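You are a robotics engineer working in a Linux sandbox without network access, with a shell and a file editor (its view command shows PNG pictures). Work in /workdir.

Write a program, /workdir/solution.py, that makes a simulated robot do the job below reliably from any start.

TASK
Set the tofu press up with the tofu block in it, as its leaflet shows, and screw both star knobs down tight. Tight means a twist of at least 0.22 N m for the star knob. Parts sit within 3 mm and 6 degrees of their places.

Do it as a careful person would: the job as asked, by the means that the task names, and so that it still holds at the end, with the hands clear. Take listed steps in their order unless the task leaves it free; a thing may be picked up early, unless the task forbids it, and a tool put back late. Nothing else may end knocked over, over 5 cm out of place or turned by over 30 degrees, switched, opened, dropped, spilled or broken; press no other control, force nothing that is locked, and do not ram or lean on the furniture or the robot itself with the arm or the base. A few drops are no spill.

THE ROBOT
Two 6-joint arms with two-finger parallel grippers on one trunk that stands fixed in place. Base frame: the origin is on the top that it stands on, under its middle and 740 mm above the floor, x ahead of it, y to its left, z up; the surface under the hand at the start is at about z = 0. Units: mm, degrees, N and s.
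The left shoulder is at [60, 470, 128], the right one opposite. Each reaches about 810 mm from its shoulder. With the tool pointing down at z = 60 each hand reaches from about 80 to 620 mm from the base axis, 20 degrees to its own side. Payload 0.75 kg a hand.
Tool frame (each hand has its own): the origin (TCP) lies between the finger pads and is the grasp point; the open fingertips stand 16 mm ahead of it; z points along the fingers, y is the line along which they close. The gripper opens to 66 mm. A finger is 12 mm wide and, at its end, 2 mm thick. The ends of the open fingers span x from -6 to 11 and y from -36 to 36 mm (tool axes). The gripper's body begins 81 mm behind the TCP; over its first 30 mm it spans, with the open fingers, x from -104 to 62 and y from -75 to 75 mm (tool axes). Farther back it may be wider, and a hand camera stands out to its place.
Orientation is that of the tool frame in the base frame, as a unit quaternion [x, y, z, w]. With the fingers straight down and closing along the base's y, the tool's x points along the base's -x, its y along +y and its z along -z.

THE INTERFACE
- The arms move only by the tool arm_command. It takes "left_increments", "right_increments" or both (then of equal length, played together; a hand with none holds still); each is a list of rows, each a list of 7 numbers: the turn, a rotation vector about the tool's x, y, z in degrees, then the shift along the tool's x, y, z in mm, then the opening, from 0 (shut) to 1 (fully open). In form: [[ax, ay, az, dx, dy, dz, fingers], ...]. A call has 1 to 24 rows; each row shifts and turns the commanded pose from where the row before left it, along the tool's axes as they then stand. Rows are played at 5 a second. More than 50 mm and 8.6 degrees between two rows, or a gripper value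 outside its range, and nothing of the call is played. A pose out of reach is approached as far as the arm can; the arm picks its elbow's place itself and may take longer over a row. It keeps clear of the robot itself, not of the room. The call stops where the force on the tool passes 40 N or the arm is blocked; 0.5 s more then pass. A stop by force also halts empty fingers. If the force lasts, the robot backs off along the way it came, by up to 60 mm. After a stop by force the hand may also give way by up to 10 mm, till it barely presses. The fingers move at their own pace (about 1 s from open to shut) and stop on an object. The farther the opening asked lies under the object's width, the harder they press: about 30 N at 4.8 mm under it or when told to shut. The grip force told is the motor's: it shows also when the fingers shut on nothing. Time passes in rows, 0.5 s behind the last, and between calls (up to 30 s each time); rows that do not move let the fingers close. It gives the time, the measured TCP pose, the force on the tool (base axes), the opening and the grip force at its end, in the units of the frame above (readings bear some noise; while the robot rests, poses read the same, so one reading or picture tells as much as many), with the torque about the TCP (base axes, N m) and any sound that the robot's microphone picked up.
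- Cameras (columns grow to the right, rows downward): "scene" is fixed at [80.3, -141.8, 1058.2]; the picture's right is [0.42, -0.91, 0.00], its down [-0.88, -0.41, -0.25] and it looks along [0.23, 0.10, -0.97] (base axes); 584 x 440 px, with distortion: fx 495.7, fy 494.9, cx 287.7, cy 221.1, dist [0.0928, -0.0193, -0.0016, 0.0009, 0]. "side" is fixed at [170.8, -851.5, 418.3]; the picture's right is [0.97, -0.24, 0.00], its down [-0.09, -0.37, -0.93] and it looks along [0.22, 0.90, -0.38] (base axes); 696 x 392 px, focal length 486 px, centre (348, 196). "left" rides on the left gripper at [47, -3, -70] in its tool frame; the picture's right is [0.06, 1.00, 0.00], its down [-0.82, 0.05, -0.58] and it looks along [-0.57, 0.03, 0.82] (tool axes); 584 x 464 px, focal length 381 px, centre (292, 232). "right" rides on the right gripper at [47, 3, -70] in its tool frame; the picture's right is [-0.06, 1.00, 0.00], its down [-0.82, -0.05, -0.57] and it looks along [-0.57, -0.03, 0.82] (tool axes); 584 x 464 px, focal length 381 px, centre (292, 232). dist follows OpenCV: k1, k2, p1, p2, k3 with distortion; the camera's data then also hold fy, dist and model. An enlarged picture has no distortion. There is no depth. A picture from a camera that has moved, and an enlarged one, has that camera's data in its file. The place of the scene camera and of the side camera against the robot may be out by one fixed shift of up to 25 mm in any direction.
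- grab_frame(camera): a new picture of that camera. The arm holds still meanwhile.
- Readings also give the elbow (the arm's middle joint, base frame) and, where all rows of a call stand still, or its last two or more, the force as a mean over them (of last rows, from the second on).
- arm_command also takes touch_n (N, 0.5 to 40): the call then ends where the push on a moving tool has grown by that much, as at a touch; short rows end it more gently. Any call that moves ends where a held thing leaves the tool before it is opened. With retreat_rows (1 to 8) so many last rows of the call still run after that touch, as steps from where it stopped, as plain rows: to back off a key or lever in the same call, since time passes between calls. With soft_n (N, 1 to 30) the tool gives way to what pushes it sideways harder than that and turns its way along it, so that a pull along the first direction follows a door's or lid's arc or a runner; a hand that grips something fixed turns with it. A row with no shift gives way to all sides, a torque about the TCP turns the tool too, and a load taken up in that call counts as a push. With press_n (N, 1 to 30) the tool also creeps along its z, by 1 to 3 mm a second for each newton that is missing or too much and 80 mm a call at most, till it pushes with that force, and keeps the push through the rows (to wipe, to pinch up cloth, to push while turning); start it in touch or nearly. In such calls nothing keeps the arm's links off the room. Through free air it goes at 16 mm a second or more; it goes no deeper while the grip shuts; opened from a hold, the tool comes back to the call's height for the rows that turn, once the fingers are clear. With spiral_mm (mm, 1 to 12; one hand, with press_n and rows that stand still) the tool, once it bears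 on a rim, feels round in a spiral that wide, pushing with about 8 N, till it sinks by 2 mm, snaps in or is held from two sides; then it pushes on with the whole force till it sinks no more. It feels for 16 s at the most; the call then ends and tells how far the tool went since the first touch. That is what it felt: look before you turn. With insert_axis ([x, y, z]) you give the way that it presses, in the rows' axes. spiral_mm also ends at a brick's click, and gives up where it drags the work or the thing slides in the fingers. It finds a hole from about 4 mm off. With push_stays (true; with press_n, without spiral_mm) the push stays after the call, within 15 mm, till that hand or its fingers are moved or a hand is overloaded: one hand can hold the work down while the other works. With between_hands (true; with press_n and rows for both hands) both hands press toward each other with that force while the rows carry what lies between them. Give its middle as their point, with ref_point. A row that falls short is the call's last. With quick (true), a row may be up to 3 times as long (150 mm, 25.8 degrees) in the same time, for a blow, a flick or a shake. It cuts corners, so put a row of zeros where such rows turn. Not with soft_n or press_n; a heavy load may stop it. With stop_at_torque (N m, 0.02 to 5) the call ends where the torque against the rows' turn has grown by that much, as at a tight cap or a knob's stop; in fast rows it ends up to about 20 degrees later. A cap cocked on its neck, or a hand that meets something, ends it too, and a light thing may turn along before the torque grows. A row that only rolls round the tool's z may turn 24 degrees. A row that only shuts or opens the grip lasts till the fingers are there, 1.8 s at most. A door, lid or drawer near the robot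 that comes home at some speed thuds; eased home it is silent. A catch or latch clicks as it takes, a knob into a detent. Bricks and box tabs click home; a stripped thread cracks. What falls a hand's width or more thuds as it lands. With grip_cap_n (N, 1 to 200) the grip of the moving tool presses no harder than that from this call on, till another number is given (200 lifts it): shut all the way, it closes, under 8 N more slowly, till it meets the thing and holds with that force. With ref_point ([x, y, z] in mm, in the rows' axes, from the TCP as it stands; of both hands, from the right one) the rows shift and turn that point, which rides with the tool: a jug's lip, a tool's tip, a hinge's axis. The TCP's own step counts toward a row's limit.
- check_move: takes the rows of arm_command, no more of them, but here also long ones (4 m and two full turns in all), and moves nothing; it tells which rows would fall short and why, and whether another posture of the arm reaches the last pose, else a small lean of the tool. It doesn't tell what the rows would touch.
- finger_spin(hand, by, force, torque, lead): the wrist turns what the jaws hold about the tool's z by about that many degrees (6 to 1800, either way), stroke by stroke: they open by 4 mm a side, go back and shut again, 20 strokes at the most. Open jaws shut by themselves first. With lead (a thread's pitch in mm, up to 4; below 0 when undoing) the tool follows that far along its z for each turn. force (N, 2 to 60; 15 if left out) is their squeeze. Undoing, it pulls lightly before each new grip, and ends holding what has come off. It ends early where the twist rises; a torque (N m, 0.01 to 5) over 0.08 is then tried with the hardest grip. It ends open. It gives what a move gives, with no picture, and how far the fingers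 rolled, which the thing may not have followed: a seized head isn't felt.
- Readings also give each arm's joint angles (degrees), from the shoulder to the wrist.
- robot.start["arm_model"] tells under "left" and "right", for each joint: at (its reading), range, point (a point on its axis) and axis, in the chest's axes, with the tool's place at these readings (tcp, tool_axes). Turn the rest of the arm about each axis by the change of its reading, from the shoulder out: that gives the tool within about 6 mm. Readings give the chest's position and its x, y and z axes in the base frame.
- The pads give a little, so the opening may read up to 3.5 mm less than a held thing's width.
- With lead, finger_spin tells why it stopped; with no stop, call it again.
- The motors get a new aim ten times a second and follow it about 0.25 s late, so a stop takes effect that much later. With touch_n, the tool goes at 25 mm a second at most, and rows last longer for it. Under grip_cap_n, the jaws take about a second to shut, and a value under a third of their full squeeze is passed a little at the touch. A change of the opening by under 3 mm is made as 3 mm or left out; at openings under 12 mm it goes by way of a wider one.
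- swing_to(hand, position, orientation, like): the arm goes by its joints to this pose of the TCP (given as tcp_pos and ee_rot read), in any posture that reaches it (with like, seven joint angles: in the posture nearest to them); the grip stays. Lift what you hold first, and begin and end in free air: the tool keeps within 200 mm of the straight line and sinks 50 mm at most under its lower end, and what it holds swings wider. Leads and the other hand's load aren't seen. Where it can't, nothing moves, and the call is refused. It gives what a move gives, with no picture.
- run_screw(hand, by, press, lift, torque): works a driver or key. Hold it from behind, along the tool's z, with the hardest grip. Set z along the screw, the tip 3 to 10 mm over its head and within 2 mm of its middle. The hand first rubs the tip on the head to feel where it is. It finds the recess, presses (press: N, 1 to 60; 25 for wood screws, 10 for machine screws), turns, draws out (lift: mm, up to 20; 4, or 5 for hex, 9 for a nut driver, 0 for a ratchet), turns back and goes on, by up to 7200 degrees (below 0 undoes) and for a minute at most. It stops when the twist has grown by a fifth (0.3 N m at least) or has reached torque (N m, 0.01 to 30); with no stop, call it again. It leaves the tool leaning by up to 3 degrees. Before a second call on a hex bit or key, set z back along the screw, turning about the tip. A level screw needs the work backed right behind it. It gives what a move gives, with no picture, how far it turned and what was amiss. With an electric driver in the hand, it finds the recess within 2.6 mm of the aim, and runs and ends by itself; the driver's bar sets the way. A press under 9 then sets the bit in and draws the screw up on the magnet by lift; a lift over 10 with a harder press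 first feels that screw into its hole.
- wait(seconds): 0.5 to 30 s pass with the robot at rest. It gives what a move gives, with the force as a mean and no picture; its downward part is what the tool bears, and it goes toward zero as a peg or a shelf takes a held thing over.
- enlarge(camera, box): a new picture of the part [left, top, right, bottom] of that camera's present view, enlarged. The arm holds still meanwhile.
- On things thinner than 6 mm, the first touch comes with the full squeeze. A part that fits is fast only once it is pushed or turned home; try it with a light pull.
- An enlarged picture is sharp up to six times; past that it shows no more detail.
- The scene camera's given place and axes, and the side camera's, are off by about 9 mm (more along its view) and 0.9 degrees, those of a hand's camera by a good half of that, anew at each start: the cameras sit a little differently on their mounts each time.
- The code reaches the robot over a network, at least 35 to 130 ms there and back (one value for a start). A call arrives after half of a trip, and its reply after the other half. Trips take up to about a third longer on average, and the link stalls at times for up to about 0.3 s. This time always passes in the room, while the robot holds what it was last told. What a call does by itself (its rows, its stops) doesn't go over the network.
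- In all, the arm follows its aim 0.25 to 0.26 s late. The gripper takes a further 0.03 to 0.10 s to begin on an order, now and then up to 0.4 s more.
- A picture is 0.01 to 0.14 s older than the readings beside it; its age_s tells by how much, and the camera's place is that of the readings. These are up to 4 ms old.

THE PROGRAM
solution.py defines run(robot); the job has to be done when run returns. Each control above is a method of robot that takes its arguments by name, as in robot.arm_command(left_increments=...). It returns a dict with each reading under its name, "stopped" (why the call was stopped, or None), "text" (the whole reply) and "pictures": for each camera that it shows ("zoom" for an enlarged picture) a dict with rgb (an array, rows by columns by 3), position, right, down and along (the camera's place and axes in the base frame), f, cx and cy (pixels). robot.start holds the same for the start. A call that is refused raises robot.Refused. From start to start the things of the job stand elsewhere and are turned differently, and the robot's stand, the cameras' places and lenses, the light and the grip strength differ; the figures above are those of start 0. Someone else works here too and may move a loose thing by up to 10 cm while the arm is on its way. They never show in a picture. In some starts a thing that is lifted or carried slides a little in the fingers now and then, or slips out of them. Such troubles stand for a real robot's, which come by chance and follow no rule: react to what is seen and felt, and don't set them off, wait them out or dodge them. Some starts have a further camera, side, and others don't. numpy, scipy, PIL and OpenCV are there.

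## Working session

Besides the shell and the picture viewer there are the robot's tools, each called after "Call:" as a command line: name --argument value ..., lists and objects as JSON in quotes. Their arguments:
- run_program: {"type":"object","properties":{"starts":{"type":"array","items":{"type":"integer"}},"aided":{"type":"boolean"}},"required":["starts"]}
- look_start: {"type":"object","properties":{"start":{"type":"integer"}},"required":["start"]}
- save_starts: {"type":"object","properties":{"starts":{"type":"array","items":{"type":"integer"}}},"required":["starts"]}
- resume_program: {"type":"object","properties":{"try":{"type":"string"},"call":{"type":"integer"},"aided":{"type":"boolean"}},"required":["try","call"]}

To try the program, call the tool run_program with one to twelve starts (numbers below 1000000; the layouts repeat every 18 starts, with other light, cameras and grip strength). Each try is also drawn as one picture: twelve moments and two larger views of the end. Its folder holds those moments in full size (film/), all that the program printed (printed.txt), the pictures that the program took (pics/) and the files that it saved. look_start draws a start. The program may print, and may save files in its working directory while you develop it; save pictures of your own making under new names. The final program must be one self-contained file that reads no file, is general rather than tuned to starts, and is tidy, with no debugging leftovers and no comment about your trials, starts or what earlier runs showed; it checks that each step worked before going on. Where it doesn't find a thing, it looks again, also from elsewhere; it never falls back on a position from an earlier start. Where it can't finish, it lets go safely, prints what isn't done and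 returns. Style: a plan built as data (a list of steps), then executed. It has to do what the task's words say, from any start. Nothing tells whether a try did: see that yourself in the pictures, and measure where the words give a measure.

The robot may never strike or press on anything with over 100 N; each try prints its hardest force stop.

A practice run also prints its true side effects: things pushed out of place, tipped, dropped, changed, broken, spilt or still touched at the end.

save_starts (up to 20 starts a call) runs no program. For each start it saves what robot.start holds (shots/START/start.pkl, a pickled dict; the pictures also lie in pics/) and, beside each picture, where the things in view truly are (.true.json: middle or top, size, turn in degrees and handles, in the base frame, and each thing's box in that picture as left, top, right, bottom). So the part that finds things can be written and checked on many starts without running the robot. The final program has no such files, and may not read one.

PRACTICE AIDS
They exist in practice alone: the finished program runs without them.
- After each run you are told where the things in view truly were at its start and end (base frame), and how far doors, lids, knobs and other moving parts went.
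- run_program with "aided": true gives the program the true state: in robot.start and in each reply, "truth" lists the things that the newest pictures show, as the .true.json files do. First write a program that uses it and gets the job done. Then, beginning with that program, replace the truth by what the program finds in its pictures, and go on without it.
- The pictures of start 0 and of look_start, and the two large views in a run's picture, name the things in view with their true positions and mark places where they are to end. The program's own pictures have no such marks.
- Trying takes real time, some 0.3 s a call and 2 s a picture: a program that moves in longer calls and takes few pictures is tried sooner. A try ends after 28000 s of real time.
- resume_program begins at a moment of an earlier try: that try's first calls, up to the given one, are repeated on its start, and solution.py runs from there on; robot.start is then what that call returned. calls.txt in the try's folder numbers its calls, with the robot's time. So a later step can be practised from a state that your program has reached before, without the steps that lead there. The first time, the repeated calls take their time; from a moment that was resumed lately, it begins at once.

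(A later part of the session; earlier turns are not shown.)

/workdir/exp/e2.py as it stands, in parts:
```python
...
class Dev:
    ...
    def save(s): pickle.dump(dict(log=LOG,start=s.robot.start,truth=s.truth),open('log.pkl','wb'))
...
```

```bash
cd /workdir; sed -n 1080,1640p solution.py
```

```text
        if box is None:
            return View(self.robot.grab_frame(camera=name)["pictures"][name], eye)
        return View(self.robot.enlarge(camera=name, box=box)["pictures"]["zoom"], eye)

    def close_up(self, camera, whole, points, margin=25):
        """An enlarged picture of the points, or the whole one where that gains little."""
        pixels = whole.project(points)
        pixels = pixels[whole.inside(pixels, -30)]
        if not len(pixels):
            return whole
        low, high = (pixels.min(0) - margin).clip(0), np.minimum(pixels.max(0) + margin, whole.size)
        share = max(((high - low) / whole.size).max(), 0.2)
        if share > 0.75:
            return whole
        size = np.round(share * whole.size)
        corner = ((low + high - size) / 2).clip(0, whole.size - size)
        return self.view(camera, [int(v) for v in (*corner, *(corner + size))])

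    def screens(self, part, eye):
        """Everything that may hide the part from this camera."""
        hands = [Body(finger_shape(round(arm.gap), 1.5) if eye is arm.camera else hand_shape(round(arm.gap)), arm.pose)
                 for arm in self.arms]
        return hands + [Body(p.shape, p.pose) for p in self.parts if p is not part]

    def shows(self, part, view):
        """Whether enough of the part should be in the view to measure it."""
        return len(Outline(view, part, self.screens(part, view.eye))) >= 25

    def observe(self, part, view, least=0.55, near=None):
        """Matches the part to the view and, where it agrees well enough, learns from it."""
        fit = part.fit([view], self.screens(part, view.eye), near)
        good = fit.share >= least and fit.count >= 15 and fit.surprise < 40
        if good:
            fit.accept()
        return good

    def doubt(self, part, eye):
        """How many mm the part may be off, as the camera sees it."""
        at = part.pose[:3, 3]
        jacobian = (part.jacobian(at) - eye.jacobian(at))[3:]
        return float(np.sqrt(np.trace(jacobian @ self.belief.cov @ jacobian.T)))

    def look(self, camera, part, whole=None, least=0.55):
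        """Measures the part in an enlarged picture; where its place is uncertain, in the whole picture first."""
        whole = whole or self.view(camera)
        doubt = self.doubt(part, whole.eye)
        if doubt > 7 and not self.observe(part, whole, least):
            return False
        return self.observe(part, self.close_up(camera, whole, part.outline_points(), 12 + 5 * min(doubt, 7)), least)

    def viewpoint(self, arm, target, facing, elevation, distance):
        """The tool pose from which the hand's camera sees the target a little beyond the fingertips."""
        rot = pointing_down(facing, 66 * DEG - elevation)
        eye = target - distance * (np.cos(elevation) * heading(facing) - np.sin(elevation) * Z)
        return frame(rot, eye - rot @ arm.camera.local[:3, 3])

    # ---- keeping clear

    def room(self, arm, pose, gap=None, ignore=(), load=None, alone=False):
        """How far the arm, and a load given in the tool frame, keep from everything with the tool at this pose."""
        hand = Body(hand_shape(round(arm.opening if gap is None else gap)), pose)
        links = Posture(arm.shoulder, pose).links()
        movers = [hand] if load is None else [hand, Body(load.shape, pose @ load.pose)]
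        least = min(30.0, apply(pose, hand.shape.cloud[hand.shape.cloud[:, 2] < 0])[:, 2].min())
        for thing in self.parts + self.fixtures:
            if thing is not arm.held and thing not in ignore:
                body, berth = Body(thing.shape, thing.pose), OWN_BERTH * (thing in self.fixtures)
                least = min(least, *(clearance(mover, body, 30 + berth) - berth for mover in movers),
                            body.shape.distance(apply(inverse(body.pose), links[5:]), 75) - 45)
        if self.leaflet.found:
            least = min(least,
                        WALL_BEHIND_LEAFLET - apply(inverse(self.leaflet.pose) @ pose, hand.shape.cloud)[:, 0].max())
        other = self.other(arm)
        return least if alone else min(least, self.apart(arm, hand, Body(hand_shape(round(other.gap)), other.pose)))

    def apart(self, arm, hand, other_hand):
        """How far the two arms keep from each other, with the hands like this."""
        own = Posture(arm.shoulder, hand.pose).links()
        others = Posture(self.other(arm).shoulder, other_hand.pose).links()
        return min(np.linalg.norm(own[:, None] - others, axis=2).min() - 105, clearance(hand, other_hand, 45) - 15,
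                   *(body.shape.distance(apply(inverse(body.pose), links), 85) - 55
                     for body, links in ((hand, others), (other_hand, own))))

    def within_reach(self, arm, pose):
        """The pose, with the fingers leaning outward as far as is needed to reach it."""
        for _ in range(30):
            posture = Posture(arm.shoulder, pose)
            if posture.span < 592 and posture.pitch < 116 * DEG:
                break
            pose = turned_about(pose, -posture.axes[1] * 2 * DEG, pose[:3, 3])
        return pose

    def sweep(self, arm, start, end, curved):
        """Poses from start to end along which the wrist rolls evenly, so that it stays off its stops."""
        first, last = Posture(arm.shoulder, start), Posture(arm.shoulder, end)
        a, b = start[:3, 3] - arm.shoulder, end[:3, 3] - arm.shoulder
        count = int(max(norm(b - a) / 30, abs(last.roll - first.roll) / (14 * DEG),
                        norm(end[:3, 2] - start[:3, 2]) / (7 * DEG))) + 1
        poses = []
        for share in np.arange(1, count) / count:
            point = a + share * (b - a)
            if curved:
                point[:2] = unit(point[:2]) * (norm(a[:2]) + share * (norm(b[:2]) - norm(a[:2])))
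            along = unit(start[:3, 2] + share * (end[:3, 2] - start[:3, 2]))
            across = unit(np.cross(along, start[:3, 0]))
            pose = self.within_reach(arm, frame(np.column_stack([np.cross(across, along), across, along]),
                                                arm.shoulder + point))
            roll = first.roll + share * (last.roll - first.roll)
            poses.append(pose @ frame(turn(Z * (roll - Posture(arm.shoulder, pose).roll))))
        return poses + [end]

    def route(self, arm, goal):
        """The lowest way up, across and down to the goal that keeps clear of everything."""
        start, load = arm.pose, arm.held and Body(arm.held.shape, arm.held.local)
        margin = min(22.0, *(self.room(arm, pose, load=load) - 2 for pose in (start, goal)))
        floor, best = max(start[2, 3], goal[2, 3]), (-np.inf, None)
        for height, curved in itertools.product((0, 130, 170, 205, 240, 290, 340), (False, True)):
            if 0 < height < floor + 10:
                continue
            corners = [start, *(self.within_reach(arm, shifted(p, Z * (height - p[2, 3])))
                                for p in (start, goal) if height), goal]
            poses = [p for a, b in zip(corners, corners[1:]) for p in self.sweep(arm, a, b, curved)]
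            spare = np.inf
            for pose in poses[:-1]:
                away = min(norm(pose[:2, 3] - end[:2, 3]) for end in (start, goal))
                spare = min(spare, self.room(arm, pose, load=load) - min(22.0, margin + 0.4 * away),
                            100 * (1.08 - Posture(arm.shoulder, pose).strain()))
                if spare < best[0]:
                    break
            if spare >= 0:
                return poses
            best = max(best, (spare, poses), key=lambda entry: entry[0])
        if best[0] < -14:
            raise Setback("there is no clear way for the " + arm.name + " arm")
        return best[1]

    def travel(self, arm, goal, within=3.0):
        reply = self.follow(arm, self.route(arm, goal), stride=22.0 if arm.held else 40.0)
        if reply["stopped"]:
            raise Setback("the " + arm.name + " arm was stopped: " + reply["stopped"])
        self.settle(arm, goal, within)

    def rise(self, arm, height):
        self.follow(arm, [self.within_reach(arm, shifted(arm.pose, Z * height * k / 3)) for k in (1, 2, 3)], stride=10)

    def park(self, arm):
        pose = frame(pointing_down(arm.side * 16 * DEG), arm.shoulder + (170, arm.side * 50, 172))
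        if norm(arm.pose[:3, 3] - pose[:3, 3]) > 40:
            self.travel(arm, pose, within=25)

    def park_both(self):
        """Parks first whichever arm has a clear way."""
        with contextlib.suppress(Setback):
            self.park(self.arms[0])
        for arm in self.arms[::-1]:
            self.park(arm)

    def viewpoints(self, arm, target, facing, swings, elevations, distances, room=20):
        """The poses, out of those tried, from which the arm can freely look at the target."""
        for swing, elevation, distance in itertools.product(swings, elevations, distances):
            pose = self.viewpoint(arm, target, facing + swing * DEG, elevation * DEG, distance)
            if Posture(arm.shoulder, pose).strain() < 1 and self.room(arm, pose, FULL_GAP) > room:
                yield pose

    def vantage(self, arm, parts, target):
        """The pose from which the arm's camera would best measure all of these parts, if there is one."""
        other, options = self.other(arm), []
        known = other.pose[:3, 1] * bool(other.held)
        facing = bearing(arm.shoulder, target)
        for pose in self.viewpoints(arm, target, facing, range(-100, 101, 25), (22, 36, 50), (270, 340), 26):
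            lens = Lens(Body(None, pose @ arm.camera.local), *arm.optics)
            hands = [Body(finger_shape(round(FULL_GAP), 1.5), pose), Body(hand_shape(round(other.gap)), other.pose)]
            blur = sum(Outline(lens, part, hands + [p for p in self.parts if p is not part], 12).blur(90, known)
                       for part in parts)
            options.append((blur + 0.3 * max(0, Posture(arm.shoulder, pose).strain()) ** 4, pose))
        return cheapest(options, (0, None))[1]


# ---------------------------------------------------------------- finding the parts

ASKEW = spread(8, 4, 4, 10)
SIDES = ((0, 60), (75, 68), (-75, 68), (0, 38), (0, 80), (40, 50), (-40, 50), (120, 75), (-120, 75))  # swing, elevation
SEARCH_SPOTS = ((300, 250), (130, 140), (380, 40), (480, 300), (110, 290), (300, 460))  # these cover half of the table


class Surveyor(Rig):
    def wake(self):
        """Finds each hand's camera by its fingertips, takes the arms out of sight, and learns where everything is."""
        for arm in self.arms:
            self.follow(arm, [self.within_reach(arm, shifted(arm.pose, Z * max(5.0, 270 - arm.pose[2, 3])))])
        for arm in self.arms:
            self.park(arm)
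            for _ in range(3):
                fit = arm.fingers.fit([self.view(arm)])
                if fit.share > 0.7:
                    fit.accept()
                    break
                self.follow(arm, [arm.pose @ frame(turn(Z * 50 * DEG))])
        self.survey()
        if not self.base.found:
            raise Setback("the base is nowhere to be seen")
        for arm in self.arms:
            self.calibrate(arm)
        self.stand = self.base.pose

    def calibrate(self, arm):
        """Learns the arm's errors from views of the base from several sides."""
        target, seen = self.base.pose[:3, 3] + Z * 30, 0
        for swing, elevation in SIDES:
            poses = self.viewpoints(arm, target, bearing(arm.shoulder, target), [swing], [elevation],
                                    (350, 310, 400), 28)
            for pose in itertools.islice(poses, seen < 5):
                self.travel(arm, pose, within=12)
                seen += self.look(arm, self.base)
        self.park(arm)
        if seen < 2:
            raise Setback("the " + arm.name + " hand does not see the base")

    def missing(self):
        return [part for part in self.inventory if not part.found]

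    def survey(self, from_above=True):
        """Looks for all that is missing: from above, and then from the hands."""
        if from_above:
            self.find(self.scene)
        for (x, y), arm in itertools.product(SEARCH_SPOTS, self.arms):
            if not self.missing():
                break
            target = np.array([x, arm.side * y, 0.0])
            poses = self.viewpoints(arm, target, bearing(arm.shoulder, target), (0, 40, -40, 80, -80), (70, 82, 58),
                                    (400, 350))
            for pose in itertools.islice(poses, 1):
                self.travel(arm, pose, within=15)
                self.find(arm)
                self.park(arm)

    def review(self, parts):
        """Looks from above whether these parts still lie where they did, and finds those that do not."""
        whole = self.view(self.scene)
        for part in parts:
            part.loosen(spread(0, 0.5, 1.5, 0))
        unseen = {part: part.pose for part in parts if not self.look(self.scene, part, whole, least=0.5)}
        for part in unseen:
            part.found = False
        self.find(self.scene)
        for part, pose in unseen.items():
            if not part.found:
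                part.put(pose, spread(0.5, 3, 5, 1))
                part.found = True
        self.survey(from_above=False)

    def find(self, camera):
        """Looks for all that is missing in what the camera shows; what has fallen may also lie on something else."""
        whole = self.view(camera)
        tiles = functools.cache(lambda: self.tiles(camera, whole))
        for kind in {id(part.kind): part.kind for part in self.missing()}.values():
            views = tiles() if kind.round else [whole]
            found = sorted((s for view in views for s in sightings(view, *kind.sign, count=10 if kind.round else 20)),
                           key=lambda sighting: -sighting[0])
            for part in [part for part in self.missing() if part.kind is kind]:
                tried, rivals = [], [other for other in self.parts if other.kind is kind or not part.fallen]
                for score, pose in found:
                    if part.found or score < 0.25 or len(tried) == (8 if kind.round else 3) * (1 + part.fallen):
                        break
                    point = pose[:3, 3]
                    if not self.taken(point, whole.eye, rivals) and all(norm(point - p) > 12 for p in tried):
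                        tried.append(point)
                        self.verify(camera, whole, part, pose)

    def tiles(self, camera, whole):
        """Enlarged pictures that together cover the camera's view."""
        count = 3 if camera is self.scene else 2
        size = np.round(whole.size * 1.15 / count)
        corners = itertools.product(*(np.linspace(0, room, count) for room in whole.size - size))
        return [self.view(camera, [int(v) for v in (*corner, *(corner + size))]) for corner in corners]

    def taken(self, point, eye, parts):
        """Whether what shows at this point of the table belongs to the robot or to one of these parts."""
        for thing in parts + self.fixtures:
            back = inverse(thing.pose)
            low, high = thing.shape.bounds
            local = apply(back, point)
            if np.all((local[:2] > low[:2] - 4) & (local[:2] < high[:2] + 4)):
                return True
            if thing in parts and hidden(local[None], apply(back, eye.pose[:3, 3]), thing.shape.solids)[0]:
                return True
        return False

    def guesses(self, part, pose, eye):
        """The ways in which a part sighted at this pose may lie, as (pose, its covariance, how widely to search)."""
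        kind = part.kind
        cov = spread(2, 10, 40, 25) if kind is LEAFLET else spread(0.05, 10, 40, 0.5 + kind.foot / 2)
        near = spread(0.3, 8 if kind is KNOB else 2, 2 if kind.round else 4, 1.5)
        for angle in (0, 24, 48) if kind is KNOB else (0,):
            yield flat(*pose[:2, 3], yaw_of(pose) + angle * DEG, kind.foot), cov, near
        ray = eye.pose[:3, 3] - pose[:3, 3]
        for height in (10, 30, 80) if part.fallen else ():
            yield shifted(pose, ray * height / ray[2] - Z * pose[2, 3]), cov + ASKEW, near + ASKEW

    def verify(self, camera, whole, part, pose):
        """Takes a sighting for the part if the part's whole shape matches an enlarged picture of it."""
        kind = part.kind
        if kind is BASE and self.base.pose[:3, 0] @ pose[:3, 0] < 0:
            pose = pose @ flat(0, 0, np.pi)
        view = self.close_up(camera, whole, apply(flat(*pose[:2, 3], yaw_of(pose), kind.foot), kind.shape.cloud), 14)
        for guess, cov, near in self.guesses(part, pose, whole.eye):
            part.put(guess, cov)
            part.found = True
            part.found = self.observe(part, view, 0.4 if kind is LEAFLET else 0.6, near)
            if part.found:
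                part.loosen(spread(0, 0.5, 2, 0))
                return


# ---------------------------------------------------------------- taking and carrying parts

Hold = namedtuple("Hold", "cost arm grip local")
NO_HOLD = Hold(np.inf, None, None, None)
LIFT = 40.0
NO_CAP, GENTLE_CAPS = 200, (6.0, 6.6, 7.2, 7.8, 8.4)  # N; the gripper's friction takes about 2 N of it


def tool_in_part(grip, lean):
    """Pose of the tool in the part's frame; the lower corner of a leaning fingertip stays at the grip's height."""
    rot = pointing_down(grip.facing, lean)
    dip = max(-7.6 * rot[2, 0], 3.5 * rot[2, 0])
    return frame(rot, grip.tip + Z * dip - rot @ [0.5, 0, FINGERTIP] + heading(grip.facing) * 4 * np.tan(lean))


class Handler(Surveyor):
    def __init__(self, robot):
        super().__init__(robot)
        self.misses = []  # tool poses in which the fingers have failed to take a part
        self.origins = {}  # where each part was first taken from

    # ---- choosing how to hold a part

    def effort(self, arm, poses):
        """What it costs the arm to take these poses; infinite beyond its joints' reach."""
        postures = [Posture(arm.shoulder, pose) for pose in poses]
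        strain = max(posture.strain() for posture in postures)
        if strain > 1.05:
            return np.inf
        return 2 * max(strain, 0) ** 4 + 100 * max(strain - 0.98, 0) + 0.15 * postures[0].roll ** 2

    def crowding(self, arm, poses, gap, part):
        room = min(self.room(arm, pose, gap, [part], alone=True) for pose in poses)
        return np.inf if room < -1 else 3 * max(0.0, 1 - room / 16) ** 2 + 1.5 * max(0.0, 3.5 - room)

    def best_landing(self, arm, part, grip, local, seat, rise):
        """The best of the ways in which a part held like this can stand on the seat, as (cost, pose of the part)."""
        options = []
        for angle in range(0, 360, 15) if part.kind.round else (0, 180):
            turned = seat @ flat(0, 0, angle * DEG)
            poses = [shifted(turned @ local, Z * height) for height in (8 if part.kind is COLLAR else 0, rise)]
            options.append((self.effort(arm, poses), turned, poses))
        best = (np.inf, None)
        for effort, turned, poses in sorted(options, key=lambda option: option[0]):
            if effort < best[0]:
                best = cheapest([best, (effort + self.crowding(arm, poses, grip.width + 8, part), turned)])
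        return best

    def best_hold(self, part, seat, rise, arms=None, pose=None, choices=None):
        """The cheapest way to take the part from where it is, or from the given pose, and to put it on the seat."""
        pose, options = part.pose if pose is None else pose, []
        for arm, grip, lean in itertools.product(arms or self.arms, choices or part.kind.grips, range(-30, 37, 6)):
            local = tool_in_part(grip, lean * DEG)
            poses = [shifted(pose @ local @ grip.cant, Z * height) for height in (0, LIFT)]
            cost = grip.cost + (abs(lean) / 16) ** 1.5 * (1 if lean > 0 else 1.3) + self.effort(arm, poses)
            cost += sum(max(0.0, 3 - norm(step_between(tool, poses[0])[:3]) / (10 * DEG))
                        for miss, tool in self.misses if miss is part)
            options.append((cost, arm, grip, lean, local, poses))
        best, landed = NO_HOLD, {}
        for cost, arm, grip, lean, local, poses in sorted(options, key=lambda option: option[0]):
            if cost >= best.cost:
                break
            key = (arm, lean, part.kind.round or id(grip))
            if key not in landed:
                landed[key] = self.best_landing(arm, part, grip, local, seat, rise)[0]
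            cost += landed[key]
            if cost < best.cost:
                cost += self.crowding(arm, poses, min(FULL_GAP, grip.width + part.kind.spare), part)
            best = cheapest([best, Hold(cost, arm, grip, local)])
        return best

    def free_spots(self, part, arms):
        """Poses on the table that keep the part well clear of all else, the handiest for these arms first."""
        others = [Body(thing.shape, thing.pose) for thing in self.parts + self.fixtures if thing is not part]
        yaws = [0] if part.kind.round else range(0, 180, 45)
        spots = [flat(x, y, yaw * DEG) for x in range(110, 500, 30) for y in range(-300, 280, 30) for yaw in yaws]
        spots.sort(key=lambda spot: max(abs(norm(spot[:2, 3] - arm.shoulder[:2]) - 370) for arm in arms))
        return (spot for spot in spots if not self.taken(spot[:3, 3], self.scene, self.parts)
                and all(clearance(Body(part.shape, spot), other, 30) >= 30 for other in others))

    def relay_spots(self, part):
        return self.free_spots(part, self.arms)

    def best_relay(self, part, seat, rise, worth):
        """A free spot to which one hand can bring the part for a better hold, as (hold for bringing it, spot)."""
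        best = (worth, NO_HOLD, None)
        for spot in itertools.islice(self.relay_spots(part), 14):
            cost = self.best_hold(part, seat, rise, pose=spot).cost
            if cost < best[0]:
                first = self.best_hold(part, spot, LIFT)
                best = cheapest([best, (cost + 0.4 * first.cost, first, spot)])
        return best[1:]

    # ---- taking a part

    def inspect(self, arm, part, facing):
        """Looks at the part from some way off, and from another side where the first look fails."""
        target, size = apply(part.pose, Z * part.kind.height / 2), norm(np.subtract(*part.shape.bounds))
        for swings in ((0, 40, -40), (90, -90, 135, -135, 180)):
            poses = self.viewpoints(arm, target, facing, swings, (62, 48, 78, 36), (200 + 0.6 * size, 280 + 0.6 * size))
            for pose in itertools.islice(poses, 1):
                self.travel(arm, pose, within=12)
                if self.look(arm, part):
                    return True
                if part.fallen:
                    part.loosen(ASKEW)
                    if self.look(arm, part, least=0.65):
                        return True
        return False

    def steer(self, arm, goal, heights):
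        """Comes straight down by stages, so that each one works off the error of the last."""
        for height in heights:
            reply = self.follow(arm, [shifted(goal(), Z * height)], stride=7)
            if reply["stopped"] or (height > 5 and arm.force[2] > BEARING + 6):
                raise Setback("the " + arm.name + " hand met something on its way down")

    def play_in_grip(self, arm, slide):
        """How far the held part may have moved between the pads, as a covariance; slide is in mm and degrees."""
        carry = lever(arm.held.pose[:3, 3] - arm.pose[:3, 3]) @ np.kron(np.eye(2), arm.pose[:3, :3])
        sizes = np.array([0.3 * DEG, DEG, 0.3 * DEG, 1, 0.15, 1]) * slide
        return carry @ np.diag(sizes ** 2) @ carry.T

    def squeeze(self, arm):
        """The grip force once the fingers have come to rest, as the mean of two readings."""
        return np.mean([self.play(arm, [self.row(arm)] * rows)[arm.name + "_grip_force"] for rows in (3, 1)])

    def shut_on(self, arm, part, grip):
        """Shuts the fingers and, where they meet the part's width, lets the part ride on the hand."""
        soft = part.kind is TOFU
        for cap in GENTLE_CAPS if soft else [NO_CAP]:
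            self.set_fingers(arm, 0, grip_cap_n=cap)
            if not soft or self.squeeze(arm) > 5.1:
                break
        if not max(0.8, grip.width - (15 if soft else 5)) < arm.gap < grip.width + 2.5:
            self.leave(arm, grip.width + part.kind.spare)
            raise Setback("the fingers missed the " + part.name)
        arm.held, arm.grip, arm.held_gap = part, grip, arm.gap
        if soft:
            part.shape = tofu_shape(arm.gap + 0.3)

    def reach_for(self, part, hold):
        """Brings the open fingers round the part."""
        arm, kind = hold.arm, part.kind

        def goal():
            return part.pose @ hold.local @ hold.grip.cant

        above = kind.height - hold.grip.tip[2]
        self.travel(arm, shifted(goal(), Z * (above + 25)))
        part.loosen(spread(0, 0.5, 1.0, 0))
        if not self.look(arm, part):
            part.found = part.parent is self.base
            raise Setback("the " + part.name + " is not where it was")
        self.set_fingers(arm, hold.grip.width + kind.spare)
        self.settle(arm, shifted(goal(), Z * (above + 8)), within=1.5, rounds=4)
        self.steer(arm, goal, [height for height in (22, 14, 8, 4, 1) if height < above + 4])
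        self.settle(arm, goal(), within=1.0, rounds=6)
        if norm(arm.pose[:3, 3] - goal()[:3, 3]) > 4.5:
            raise Setback("the " + arm.name + " hand does not get down to the " + part.name)

    def take(self, part, hold):
        arm = hold.arm
        self.misses.append((part, part.pose @ hold.local @ hold.grip.cant))
        self.reach_for(part, hold)
        self.shut_on(arm, part, hold.grip)
        self.misses.pop()
        self.origins.setdefault(part, part.pose)
        part.fallen = False
        local = hold.grip.cant @ inverse(arm.pose) @ part.pose
        local[1, 3] = inverse(hold.local)[1, 3]
        part.put(arm.pose @ local, spread(1.5, 8 if part.kind is KNOB else 1.5, 1.0, 1.0), arm)
        self.rise(arm, LIFT)
        self.clear_press(arm)
        self.check_load(arm)

    def clear_press(self, arm):
        """Draws the hand straight up until it and its load are over the rods, where they are at the press."""
        for _ in range(12):
            points = arm.held.outline_points() if arm.held else apply(arm.pose, [(0, 0, FINGERTIP)])
            local = apply(inverse(self.base.pose), points)
            inside = np.all(np.abs(local[:, :2]) < (112, 70), axis=1)
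            if not inside.any() or local[:, 2].min() > ROD_TOP + 8:
                break
            self.rise(arm, 15)

    def check_load(self, arm, wholes=None):
        """Measures how the part now sits in the fingers; wholes gives a picture for each camera that is to look."""
        part = arm.held
        views = [self.close_up(camera, whole, part.outline_points(), 45)
                 for camera, whole in (wholes or {arm: self.view(arm)}).items()]
        for slide, enough, shares in ((1.2, all, (0.55, 0.4)), (6, any, (0.55, 0.7))):
            part.loosen(self.play_in_grip(arm, slide))
            if enough([self.observe(part, view, least, self.play_in_grip(arm, slide + 4))
                       for view, least in zip(views, shares)]):
                return
        raise Setback("the " + part.name + " has shifted in the fingers")

    def fetch(self, parts, seat, rise):
        """Gets one of the parts into a hand that can put it on the seat, by way of the table if need be."""
        for _ in range(3):
            _, hold, part = cheapest((hold.cost, hold, part) for part in parts
                                     for hold in [self.best_hold(part, seat, rise)])
            goal = (seat, rise)
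            if hold.cost > (3.5 if part.kind.round else 10 if part.kind is TOFU else 5.5):
                for each in sorted(parts, key=lambda each: norm(each.pose[:3, 3] - seat[:3, 3])):
                    first, spot = self.best_relay(each, seat, rise, hold.cost - 1.0)
                    if first.arm:
                        hold, part, goal = first, each, (spot, LIFT)
                        break
            if not hold.arm:
                break
            self.park(self.other(hold.arm))
            if not self.inspect(hold.arm, part, yaw_of(part.pose) + hold.grip.facing):
                part.found = False
                raise Setback("the " + part.name + " is not where it was")
            hold = self.best_hold(part, *goal, arms=[hold.arm])
            if hold.arm:
                self.take(part, hold)
                if goal[0] is seat:
                    return hold.arm
                self.put_down(hold.arm, goal[0])
        raise Setback("no hand can take the " + parts[0].name + " to its place")

    # ---- setting a part down

    def bring(self, arm, seat, rise):
        """Carries the held part over its seat; gives a function for the tool pose that would seat it."""
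        part = arm.held
        _, turned = self.best_landing(arm, part, arm.grip, inverse(part.local), seat(), rise)
        if turned is None:
            raise Setback("the " + part.name + " sits awkwardly in the fingers")
        twist, closing = inverse(seat()) @ turned, (turned @ inverse(part.local))[:3, 1]

        def goal():
            pose = seat() @ twist @ inverse(part.local)
            if part.kind.round:
                pose = turned_about(pose, Z * np.cross(pose[:3, 1], closing)[2], seat()[:3, 3])
            return pose

        self.travel(arm, shifted(goal(), Z * rise))
        return goal

    def lower(self, arm, goal, depth):
        """Lets the tool down in small steps to this height over the goal, or until the held part bears."""
        lag = 0.0
        while lag < 18 and arm.force[2] < BEARING:
```

```bash
cd /workdir; sed -n 1640,2200p solution.py
```

```text
        while lag < 18 and arm.force[2] < BEARING:
            step = step_between(arm.pose, goal())
            if -step[5] < depth + 0.5 or (-step[5] < 1.2 and lag > 3):
                break
            sideways = step[3:5] * max(0.0, 1 - 0.6 / (norm(step[3:5]) + 1e-6))
            before = arm.pose[2, 3]
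            self.follow(arm, [moved(arm.pose, np.r_[0.5 * step[:3], sideways, -2.0])], stride=2)
            lag = max(0.0, lag + 2 - (before - arm.pose[2, 3]))

    def hover(self, arm, goal):
        """Centres the held part just over its goal; where it touches down off centre, it is lifted, not dragged."""
        for count in range(40):
            step = step_between(arm.pose, goal())
            aside, height = max(norm(step[3:5]), 50 * norm(step[:3])), -step[5]
            touching = height < 1.2 or arm.force[2] > BEARING - 2
            if height < 3.8 and aside < 0.5 + 0.015 * count + 0.5 * touching:
                break
            if touching:
                self.rise(arm, 12)
            else:
                down = np.clip(height - 2.6, 0, 1.5) if aside < 1.5 or height > 7 else 0.0
                self.follow(arm, [moved(arm.pose, np.r_[0.7 * step[:5], -down])], stride=10)

    def touch_down(self, arm, goal, depth=-2.0):
        self.settle(arm, shifted(goal(), Z * 3), within=1.0, rounds=6)
        self.lower(arm, goal, depth)

    def leave(self, arm, gap):
        """Opens the fingers a little, draws the hand up, and then opens them fully."""
        if arm.held:
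            arm.release()
        self.set_fingers(arm, gap)
        self.rise(arm, 45)
        self.set_fingers(arm, FULL_GAP, grip_cap_n=NO_CAP)

    def put_down(self, arm, spot):
        part, goal = arm.held, self.bring(arm, lambda: spot, LIFT)
        self.check_load(arm)
        self.steer(arm, goal, (20, 9, 4))
        self.touch_down(arm, goal)
        self.leave(arm, arm.grip.width + 12)
        part.put(flat(*part.pose[:2, 3], yaw_of(part.pose), spot[2, 3]), spread(0.3, 3, 4, 0.5))

    def unload(self, arm):
        """Sets whatever the hand holds down by feel, where it first lay or on a free spot."""
        part = arm.held
        _, spot = cheapest((self.best_landing(arm, part, arm.grip, inverse(part.local), spot, LIFT)[0], spot)
                           for spot in [self.origins[part], *itertools.islice(self.free_spots(part, [arm]), 40)])
        goal = self.bring(arm, lambda: spot, LIFT)
        self.steer(arm, goal, [22])
        self.lower(arm, goal, -2)
        self.leave(arm, arm.grip.width + 12)
        part.loosen(spread(1, 5, 6, 3))
        part.fallen = True


# ---------------------------------------------------------------- putting the parts into the press

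Step = namedtuple("Step", "action words kind rod height", defaults=(None, 0, 0))
BOARD_SEAT, KNOB_SEAT, KNOB_ON_TIP = 73.6, 119.6, 127.5
THREADED = (BOARD, COLLAR, SLEEVE, KNOB)


class Builder(Handler):
    def __init__(self, robot):
        super().__init__(robot)
        self.seated = {}  # for each part that has its place, the step that put it there
        self.misfits = []

    def loose(self, kind):
        parts = [part for part in self.parts if part.kind is kind and part not in self.seated]
        if not parts:
            raise Setback("no " + kind.name + " is in sight")
        return [part for part in parts if part.parent is self.base] or parts

    def seat_of(self, step):
        return self.base.pose @ flat(step.rod * ROD_AT, 0, z=step.height)

    def relay_spots(self, part):
        """The board may also change hands lying crosswise on the tofu."""
        on_tofu = part.kind is BOARD and any(below.kind is TOFU for below in self.seated)
        return itertools.chain([self.base.pose @ flat(0, 0, np.pi / 2, BOARD_SEAT)] * on_tofu,
                               super().relay_spots(part))

    def error_of(self, part, step):
        """How far the part is from its seat: sideways and upward in mm, turned and tilted in degrees."""
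        local = inverse(self.seat_of(step)) @ part.pose
        yaw = 0.0 if part.kind.round else abs(wrap(yaw_of(local), np.pi))
        return norm(local[:2, 3]), local[2, 3], yaw / DEG, tilt_of(local) / DEG

    def post_watch(self, arm):
        """The cameras that can tell where the held part is over the press: the other hand's helps with large parts."""
        other, part = self.other(arm), arm.held
        pose = None if part.kind.round else self.vantage(other, [part, self.base], part.pose[:3, 3] - Z * 25)
        if pose is None:
            return [arm] if part.kind.round else [self.scene, arm]
        self.travel(other, pose, within=12)
        return [other, arm]

    def watch(self, arm, parts, target):
        pose = self.vantage(arm, parts, target)
        if pose is None:
            raise Setback("the " + arm.name + " hand has no view of the press")
        self.travel(arm, pose, within=12)

    def board_sink(self):
        """How far the board lies under its seat at each rod."""
        local = inverse(self.base.pose) @ self.board.pose
        return {rod: BOARD_SEAT - local[2, 3] + local[0, 2] * rod * ROD_AT for rod in (1, -1)}

    def landmarks(self):
        return [self.base, self.board] if self.board in self.seated else [self.base]

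    def sight(self, arm, cameras, rods=()):
        """Measures the press, the ends of these rods and the held part."""
        wholes, results = {camera: self.view(camera) for camera in cameras}, []
        for board in self.landmarks()[1:]:
            board.loosen(spread(0.1, 0.1, 0.2, 0.3))
        for camera, whole in wholes.items():
            results += [self.observe(part, whole, least=0.45) for part in self.landmarks() if self.shows(part, whole)]
            if rods:
                points = apply(self.base.pose, [(rod * ROD_AT, 0, z) for rod in rods for z in (ROD_TOP, ROD_TOP - 50)])
                view = self.close_up(camera, whole, points, 30)
                results += [self.observe(self.base, view)] if self.shows(self.base, view) else []
        if results and not any(results):
            raise Setback("the base is not where it was")
        if arm.held:
            self.check_load(arm, wholes)

    def sits_right(self, part, step, slack=0.0):
        """The limit widens each time the part has missed it, toward what the job allows."""
        aside, above, turned, tilted = self.error_of(part, step)
        slack = min(slack + 0.2 * self.misfits.count(part), 0.8)
        limit = 2.3 if part.kind in THREADED else (2.0 if part.kind is TOFU else 1.7) + slack
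        return aside < limit and abs(above) < 2.6 and turned < 4 and tilted < 4

    def measure_seated(self, camera, part):
        whole = self.view(camera)
        if self.shows(self.base, whole):
            self.observe(self.base, whole, least=0.45)
        return self.observe(part, self.close_up(camera, whole, part.outline_points(), 30), near=spread(3, 3, 5, 4))

    def confirm(self, arm, part, step, cameras):
        """Looks whether the part has its place in the press, and from more sides while that is in doubt."""
        seat = self.seat_of(step)
        local = inverse(seat) @ part.pose
        if part.kind in THREADED:
            part.put(seat @ flat(0, 0, yaw_of(local)), spread(1.0, 1.5, 0.7, 1.5), self.base)
        else:
            part.put(seat @ flat(*local[:2, 3], yaw_of(local)), spread(0.6, 1.5, 2, 0.6), self.base)
        self.base.loosen(spread(0, 0.3, 0.7, 0))
        seen, enough = self.measure_seated(cameras[0], part), 1 if part.kind.round else 2
        target, distance = seat[:3, 3] + Z * part.kind.height / 2, 210 if part.kind.round else 330
        for swings in ((0, 30, -30), (70, 100, 50), (-70, -100, -50)):
            if seen >= enough and self.sits_right(part, step):
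                break
            self.park(self.other(arm))
            poses = self.viewpoints(arm, target, bearing(arm.shoulder, target), swings, (62, 48, 75),
                                    (distance, distance + 60))
            for pose in itertools.islice(poses, 1):
                self.travel(arm, pose, within=12)
                seen += self.measure_seated(arm, part)
        if not seen or not self.sits_right(part, step):
            self.misfits.append(part)
            part.found, part.fallen = bool(seen), not seen
            raise Setback("the " + part.name + " does not sit right")
        self.seated[part] = step

    def check_below(self, cameras):
        """Looks whether the part laid last still has its place, now that what lay on it has been taken up again."""
        for part, step in list(self.seated.items())[-1:]:
            part.loosen(spread(0, 1, 2, 0))
            seen = [self.measure_seated(camera, part) for camera in cameras]
            if not any(seen) or not self.sits_right(part, step, 0.5):
                del self.seated[part]
                raise Setback("the " + part.name + " has been dragged off its place", back_to=step)

    def centre(self, arm, goal, cameras):
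        """Brings the held part to just over its seat, until the pictures too show it there."""
        self.sight(arm, cameras)
        for _ in range(4):
            self.hover(arm, goal)
            self.sight(arm, cameras)
            if norm(step_between(arm.pose, goal())[3:5]) < 0.9:
                break
        if arm.pose[2, 3] > goal()[2, 3] + 8:
            raise Setback("the " + arm.held.name + " does not get down to its place")

    def lay(self, step):
        """Lets the pan, the grid or the tofu go just over its seat, so that it drags nothing along."""
        below = max([BASE_TOP + 5] + [part.local[2, 3] + part.kind.height for part in self.seated])
        rise = below - step.height + 16
        arm = self.fetch(self.loose(step.kind), self.seat_of(step), rise)
        part, goal = arm.held, self.bring(arm, lambda: self.seat_of(step), rise)
        cameras = self.post_watch(arm)
        self.sight(arm, cameras)
        if part in self.misfits:
            self.check_below(cameras)
        self.settle(arm, shifted(goal(), Z * (rise - 9)), within=1.0, rounds=6)
        self.sight(arm, cameras)
        self.steer(arm, goal, [height for height in (28, 20, 14, 9) if height < rise - 12])
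        self.centre(arm, goal, cameras)
        self.leave(arm, arm.grip.width + 10)
        self.confirm(arm, part, step, cameras)

    def thread(self, step):
        """Slides the board, a collar or a sleeve down the rods, or sets a knob on its rod."""
        travel = ROD_TOP - step.height
        arm = self.fetch(self.loose(step.kind), self.seat_of(step), travel + 12)
        part, goal = arm.held, self.bring(arm, lambda: self.seat_of(step), travel + 12)
        rods = [step.rod] if step.rod else [1, -1]
        cameras = self.post_watch(arm)
        self.sight(arm, cameras, rods)
        for _ in range(4):
            self.settle(arm, shifted(goal(), Z * (travel + 9)), within=1.5, rounds=4)
            self.sight(arm, cameras, rods)
            self.steer(arm, goal, [travel + 5])
            self.settle(arm, shifted(goal(), Z * (travel + 2.5)), within=0.9, rounds=6)
            self.lower(arm, goal, travel - 6)
            if self.error_of(part, step)[1] > travel - 3:
                self.play(arm, [self.row(arm)] * 3, spiral_mm=4, **self.pressing(arm, 2))
                if self.error_of(part, step)[1] < min(4, travel - 10):
                    self.rise(arm, 12)
            self.base.loosen(spread(0, 0.2, 0.5, 0))
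            self.sight(arm, cameras, rods)
            if self.error_of(part, step)[1] < travel - 3:
                break
            self.rise(arm, 12)
        else:
            raise Setback("the " + part.name + " does not go on")
        self.steer(arm, goal, np.arange(self.error_of(part, step)[1] - 7, 6 if part.kind is BOARD else 3, -7))
        if part.kind is BOARD:
            self.centre(arm, goal, cameras)
        elif part.kind is KNOB:
            self.lower(arm, goal, -1.5)
        else:
            self.touch_down(arm, goal, 2 if part.kind is COLLAR else -1.5)
        self.leave(arm, arm.grip.width + 12)
        self.confirm(arm, part, step, cameras)


# ---------------------------------------------------------------- screwing the knobs down

THREAD_PITCH, NOTCH, KNOB_GAP = 1.25, 36 * DEG, 56
SNUG, FIRM, TIGHT = 0.16, 0.37, 0.46  # N m as the wrist reads them, which is with its own friction
HELD_DOWN = 2.8  # mm; the tofu springs back from twice as much
NUDGES = [((52, 16, 26), np.outer([-8.5, -2], X)), ((-52, 16, 26), np.outer([8.5, 2], X)),
          ((0, 0, 24), np.outer([7.5, -7.5, 7.5, 0], Y))]  # where on the board the open fingers go, and how they shift

Stroke = namedtuple("Stroke", "cost hold angle hands")


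class Fitter(Builder):
    def knob_on(self, rod):
        return next(part for part, step in self.seated.items() if part.kind is KNOB and step.rod == rod)

    def strokes(self, arm, knob):
        """The turns that the arm can give the knob, the best first; each has its hold at the anticlockwise end."""
        options = []
        for lean in range(0, 31, 6):
            holds = [Hold(0, arm, grip, tool_in_part(grip, lean * DEG)) for grip in KNOB.grips[::-1]]
            hands = [Body(hand_shape(KNOB_GAP), knob.pose @ hold.local) for hold in holds]
            postures = [Posture(arm.shoulder, hand.pose) for hand in hands]
            free = [posture.strain() < 0.97 and self.room(arm, posture.tool, 54, [knob], alone=True) > 8
                    for posture in postures]
            for first, count in itertools.product(range(10), range(1, 7)):
                way = np.arange(first, first + count + 1) % 10
                if all(free[k] for k in way) and np.all(np.diff([postures[k].roll for k in way]) > 0):
                    cost = lean / 12 + 6 / count + max(postures[k].strain() for k in way) ** 4
                    options.append(Stroke(cost, holds[first], count * NOTCH, [hands[k] for k in way]))
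        return sorted(options, key=lambda stroke: stroke.cost)

    def wind(self, arm, axis, angle, shift=np.zeros(3), **options):
        """Turns the tool clockwise about the upright line through a point, which meanwhile shifts by so much."""
        count = int(abs(angle) / (7.5 * DEG)) + 1
        poses = [shifted(turned_about(arm.pose, -Z * angle * share, axis), shift * share)
                 for share in np.linspace(0, 1, count + 1)[1:]]
        return self.follow(arm, poses, **options)

    def track_knob(self, arm, knob):
        """Measures the knob on its rod, and with it where the press now stands."""
        whole = self.view(arm)
        for part in self.landmarks():
            part.loosen(spread(0, 0.5, 1.0, 0) if part is self.base else spread(0.2, 0.2, 0.3, 0.7))
            if self.shows(part, whole):
                self.observe(part, whole, least=0.45)
        view, start, near = self.close_up(arm, whole, knob.outline_points(), 30), knob.pose, spread(1, 12, 2, 2)
        if self.observe(knob, view, near=near):
            return
        for (least, play), angle in itertools.product(((0.55, 2), (0.4, 0.3)), (24, -24, 0)):
            knob.put(start @ flat(0, 0, angle * DEG), spread(0.7, 12, 0.5, play), self.base)
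            if self.observe(knob, view, least, near):
                return
        raise Setback("the star knob is not where it was")

    def pull_tight(self, arm, knob, steps):
        """Turns the gripped knob on by small steps; says whether it bore the full twist, or all that the grip gives."""
        peak = 0.0
        for _ in range(steps):
            self.wind(arm, knob.pose[:3, 3], 2 * DEG)
            peak = max(peak, -arm.twist)
            if peak > TIGHT or (peak > FIRM and -arm.twist < peak - 0.18):
                return True
        return False

    def grip_knob(self, arm):
        self.set_fingers(arm, 0)
        if abs(arm.gap - KNOB.grips[0].width + 2.5) > 3:
            self.set_fingers(arm, KNOB_GAP)
            raise Setback("the fingers missed the star knob")

    def turn_once(self, arm, knob, angle):
        """Grips the knob, turns it once and lets go; gives the angle turned and whether the knob has stopped."""
        self.grip_knob(arm)
        start, axis = arm.pose, knob.pose[:3, 3]
        drift = (axis - apply(self.stand, knob.local[:3, 3])) * [1, 1, 0]
        shift = -unit(drift) * np.clip(0.4 * (norm(drift) - 4), 0, 3) - Z * THREAD_PITCH * angle / (2 * np.pi)
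        if angle > 0:
            reply = self.wind(arm, axis, angle, shift, stop_at_torque=SNUG, **self.pressing(arm, 2))
            stopped = bool(reply["stopped"] or -arm.twist > SNUG) and self.pull_tight(arm, knob, 20)
        else:
            stopped = self.wind(arm, axis, angle, shift)["stopped"]
        turned = wrap(yaw_of(start) - yaw_of(arm.pose) - angle / 2) + angle / 2
        self.set_fingers(arm, KNOB_GAP)
        local = flat(np.sign(knob.local[0, 3]) * ROD_AT, 0, yaw_of(knob.local) - turned,
                     knob.local[2, 3] - THREAD_PITCH * turned / (2 * np.pi))
        knob.put(self.base.pose @ local, spread(0.7, 5, 0.3, 0.7), self.base)
        return turned, stopped

    def screw(self, knob, stroke, sense, height):
        """Turns the knob down past this height, or up where the sense is -1; says whether it stopped before."""
        hold, angle = stroke.hold, sense * stroke.angle
        arm, facing = hold.arm, yaw_of(knob.local) + min(angle, 0)

        def goal():
            spin = facing + wrap(yaw_of(knob.local) - facing, NOTCH)
            return frame(self.base.pose[:3, :3] @ turn(Z * spin), knob.pose[:3, 3]) @ hold.local

        self.travel(arm, shifted(goal(), Z * 35))
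        self.track_knob(arm, knob)
        self.set_fingers(arm, KNOB_GAP)
        self.steer(arm, goal, (20, 10, 3))
        for _ in range(int(12 * 2 * np.pi / abs(angle))):
            self.track_knob(arm, knob)
            if (height - knob.local[2, 3]) * angle > 0:
                return False
            self.settle(arm, goal(), within=1.0, rounds=5)
            turned, stopped = self.turn_once(arm, knob, angle)
            if stopped:
                return True
            self.wind(arm, knob.pose[:3, 3], wrap(yaw_of(arm.pose) - yaw_of(goal()) + turned) - turned)
        raise Setback("the star knob does not follow its thread")

    def run_down(self, step):
        """Brings the knob to just over its sleeve, from above or, where it has gone too far, from below."""
        knob = self.knob_on(step.rod)
        for sense, height in ((-1, KNOB_SEAT + 0.6), (1, KNOB_SEAT + 1.6)):
            if (knob.local[2, 3] - height) * sense > 0.4:
                stroke = cheapest(stroke for arm in self.arms for stroke in self.strokes(arm, knob))
                if stroke is None:
                    raise Setback("no hand can turn the star knob")
                self.park(self.other(stroke.hold.arm))
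                self.screw(knob, stroke, sense, height)
                self.leave(stroke.hold.arm, KNOB_GAP)
        if abs(knob.local[2, 3] - KNOB_SEAT - 1) > 1.6:
            raise Setback("the star knob sticks on its rod")

    def pressing_poses(self, arm, rod):
        """Where the shut fingers can bear on the board's handle, away from this rod, as (cost, pose), best first."""
        tips = finger_shape(0).corners
        spot = apply(self.base.pose, (-rod * 28, 0, BOARD_SEAT + BOARD.height))
        axis = apply(self.base.pose, X * rod * ROD_AT)
        options = []
        for toward, lean, roll in itertools.product(range(0, 360, 20), (14, 24, 34, 44, 52), range(0, 360, 30)):
            rot = pointing_down(toward * DEG, lean * DEG) @ turn(Z * roll * DEG)
            pose = frame(rot, spot - rot @ tips[(tips @ rot[2]).argmin()])
            near = np.linalg.norm(apply(pose, hand_shape(0).cloud)[:, :2] - axis[:2], axis=1).min()
            effort = self.effort(arm, [pose, shifted(pose, Z * LIFT)])
            options.append((effort + max(0, 115 - near) / 6 + lean / 30, pose))
        for cost, pose in sorted(options, key=lambda option: option[0]):
            if cost < np.inf and self.room(arm, shifted(pose, -Z * HELD_DOWN), 0, [self.board], alone=True) > 9:
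                yield cost, pose

    def teamwork(self, knob, rod):
        """The best stroke of one hand on the knob together with a pose in which the other holds the board down."""
        best = (np.inf, None, None)
        for arm in self.arms:
            strokes = self.strokes(arm, knob)
            for cost, pose in itertools.islice(self.pressing_poses(self.other(arm), rod), 150):
                if not strokes or cost + strokes[0].cost >= best[0]:
                    break
                helper = Body(hand_shape(0), pose)
                apart = functools.cache(lambda hand: self.apart(arm, hand, helper))
                for stroke in itertools.takewhile(lambda stroke: cost + stroke.cost < best[0], strokes):
                    room = min(map(apart, stroke.hands))
                    if room > 8:
                        best = cheapest([best, (cost + stroke.cost + 2 * max(0, 1 - room / 30), stroke, pose)])
        if best[1] is None:
            raise Setback("the hands cannot both get at the press")
        return best[1:]

    def gauge(self, arm):
        """Measures the board's height; gives how far it lies under its seat at each rod."""
        whole = self.view(arm)
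        self.base.loosen(spread(0, 0.2, 0.5, 0))
        self.board.loosen(spread(0.8, 0.2, 0.4, 2.5))
        if not (self.observe(self.base, whole, least=0.45) and self.observe(self.board, whole, least=0.45)):
            raise Setback("the press is not where it was")
        return self.board_sink()

    def hold_board(self, arm, pose, rod):
        """Presses the board down with one hand, under the other's eye; says whether it gave way at this rod."""
        watcher, local = self.other(arm), inverse(self.base.pose) @ pose

        def goal():
            return self.base.pose @ local

        self.park(watcher)
        self.set_fingers(arm, 0)
        self.travel(arm, shifted(goal(), Z * LIFT))
        self.sight(arm, [arm])
        self.watch(watcher, [self.board, self.base], self.board.pose[:3, 3])
        untouched = self.gauge(watcher)
        self.steer(arm, goal, (20, 10, 5))
        self.settle(arm, shifted(goal(), Z * 3), rounds=5)
        for _ in range(30):
            sink = {end: depth - max(untouched[end], 0.0) for end, depth in self.gauge(watcher).items()}
            if sink[rod] > HELD_DOWN or sink[-rod] > max(sink[rod], 0) + 3 or arm.force[2] > BEARING:
                break
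            self.follow(arm, [shifted(arm.pose, -Z * 1.5)])
        return sink[rod] > HELD_DOWN / 2

    def nudge(self, arm, point):
        """Moves the tool sideways to the point, or until it is resisted."""
        for _ in range(10):
            way = (point - arm.pose[:3, 3]) * [1, 1, 0.3]
            if norm(way[:2]) < 1.2 or arm.force[:2] @ unit(way[:2]) < -BEARING:
                break
            self.follow(arm, [shifted(arm.pose, unit(way) * min(norm(way), 3))])

    def free_board(self):
        """Nudges the board's handle from all sides, so that it drops off the shoulders under the rods' threads."""
        self.clear_hands()
        for tip, shifts in NUDGES:
            hold = self.best_hold(self.board, self.board.pose, LIFT, choices=grips([tip], (0, 180), 6))
            if hold.arm:
                self.park(self.other(hold.arm))
                self.reach_for(self.board, hold)
                for shift in shifts:
                    self.nudge(hold.arm, apply(self.board.pose, hold.local[:3, 3] + shift))
                self.rise(hold.arm, 45)

    def tighten(self, step):
        """Screws the knob tight while the other hand holds the board down, and tries it again with the board let go."""
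        knob = self.knob_on(step.rod)
        self.run_down(step)
        stroke, pose = self.teamwork(knob, step.rod)
        arm, helper = stroke.hold.arm, self.other(stroke.hold.arm)
        if not self.hold_board(helper, pose, step.rod):
            self.free_board()
            raise Setback("the board catches on a rod")
        stopped = self.screw(knob, stroke, 1, KNOB_SEAT - 1.5)
        self.rise(helper, 30)
        if stopped:
            self.grip_knob(arm)
            stopped = self.pull_tight(arm, knob, 8)
        self.leave(arm, KNOB_GAP)
        self.track_knob(arm, knob)
        self.park_both()
        self.set_fingers(helper, FULL_GAP)
        if not stopped or knob.local[2, 3] > KNOB_SEAT + 2:
            raise Setback("the star knob is not tight on its seat")


# ---------------------------------------------------------------- the plan

ATTEMPTS = 7


class Job(Fitter):
    def clear_hands(self):
        for arm in self.arms:
            if not arm.held and arm.pose[2, 3] < 200:
                self.rise(arm, 40)
            self.clear_press(arm)
        for arm in self.arms:
            if arm.held:
                self.park(self.other(arm))
                self.unload(arm)
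            self.set_fingers(arm, FULL_GAP, grip_cap_n=NO_CAP)
        self.park_both()

    def recover(self):
        """Frees the hands, takes them out of sight and looks afresh at all that is not yet in the press."""
        self.clear_hands()
        self.review([part for part in self.parts if part is not self.leaflet and part.parent is not self.base])

    def get_ready(self, step):
        self.wake()

    def stand_back(self, step):
        self.clear_hands()

    def carry_out(self, plan):
        """Does the steps in turn, each again after a setback; gives those left undone and the last setback."""
        at, setbacks, trouble, shaken = 0, Counter(), None, False
        while at < len(plan) and setbacks[at] < ATTEMPTS:
            try:
                if shaken:
                    self.recover()
                plan[at].action(self, plan[at])
                at, shaken = at + 1, False
            except Exception as error:
                setbacks[at] += 1
                trouble = error if isinstance(error, Setback) else Setback(repr(error))
                at, shaken = plan.index(trouble.back_to or plan[at]), True
        return plan[at:], trouble

    def give_up(self):
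        """Sets down what the hands hold and takes them away; failing that, opens them just over what lies below."""
        try:
            self.clear_hands()
        except Exception:
            for arm in self.arms:
                if arm.held:
                    self.follow(arm, [shifted(arm.pose, -Z * arm.pose[2, 3])], stride=5, touch_n=6)
                self.leave(arm, FULL_GAP)


PLAN = [
    Step(Job.get_ready, "find the parts"),
    Step(Job.lay, "put the drip pan into the frame", PAN, 0, 20),
    Step(Job.lay, "put the draining grid into the pan", GRID, 0, 23.6),
    Step(Job.lay, "put the tofu on the grid", TOFU, 0, 31.6),
    Step(Job.thread, "put the pressing board on the rods", BOARD, 0, BOARD_SEAT),
    Step(Job.thread, "put a steel collar on the first rod", COLLAR, 1, 87.6),
    Step(Job.thread, "put a steel collar on the second rod", COLLAR, -1, 87.6),
    Step(Job.thread, "put a spacer sleeve on the first rod", SLEEVE, 1, 95.6),
    Step(Job.thread, "put a spacer sleeve on the second rod", SLEEVE, -1, 95.6),
    Step(Job.thread, "put a star knob on the first rod", KNOB, 1, KNOB_ON_TIP),
    Step(Job.run_down, "run the first knob down to its sleeve", KNOB, 1, KNOB_SEAT),
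    Step(Job.thread, "put a star knob on the second rod", KNOB, -1, KNOB_ON_TIP),
    Step(Job.run_down, "run the second knob down to its sleeve", KNOB, -1, KNOB_SEAT),
    Step(Job.tighten, "screw the first knob tight", KNOB, 1, KNOB_SEAT),
    Step(Job.tighten, "screw the second knob tight", KNOB, -1, KNOB_SEAT),
    Step(Job.stand_back, "take the hands away"),
]


def run(robot):
    job = Job(robot)
    undone, trouble = job.carry_out(PLAN)
    if undone:
        print(f"Stopped: {trouble}. Not done: " + "; ".join(step.words for step in undone) + ".")
            job.give_up()
    else:
        print("The press is set up with the tofu in it, and both star knobs are tight.")
```

```bash
cd /workdir; python3 - <<'E'
from PIL import Image, ImageDraw
names="717_right 718_zoom 723_right 724_zoom 736_left 737_zoom 743_left 744_zoom 757_left 758_zoom 764_scene 765_zoom".split()
W,H=400,318
im=Image.new('RGB',(W*4,H*3))
for i,n in enumerate(names):
    a=Image.open(f'runs/079_start146/pics/{n}.png').convert('RGB'); a.thumbnail((W,H))
    ImageDraw.Draw(a).text((4,4),n,fill=(255,255,0))
    im.paste(a,((i%4)*W,(i//4)*H))
im.save('tmp/m146.png')
E
```

```text
(no output)
```

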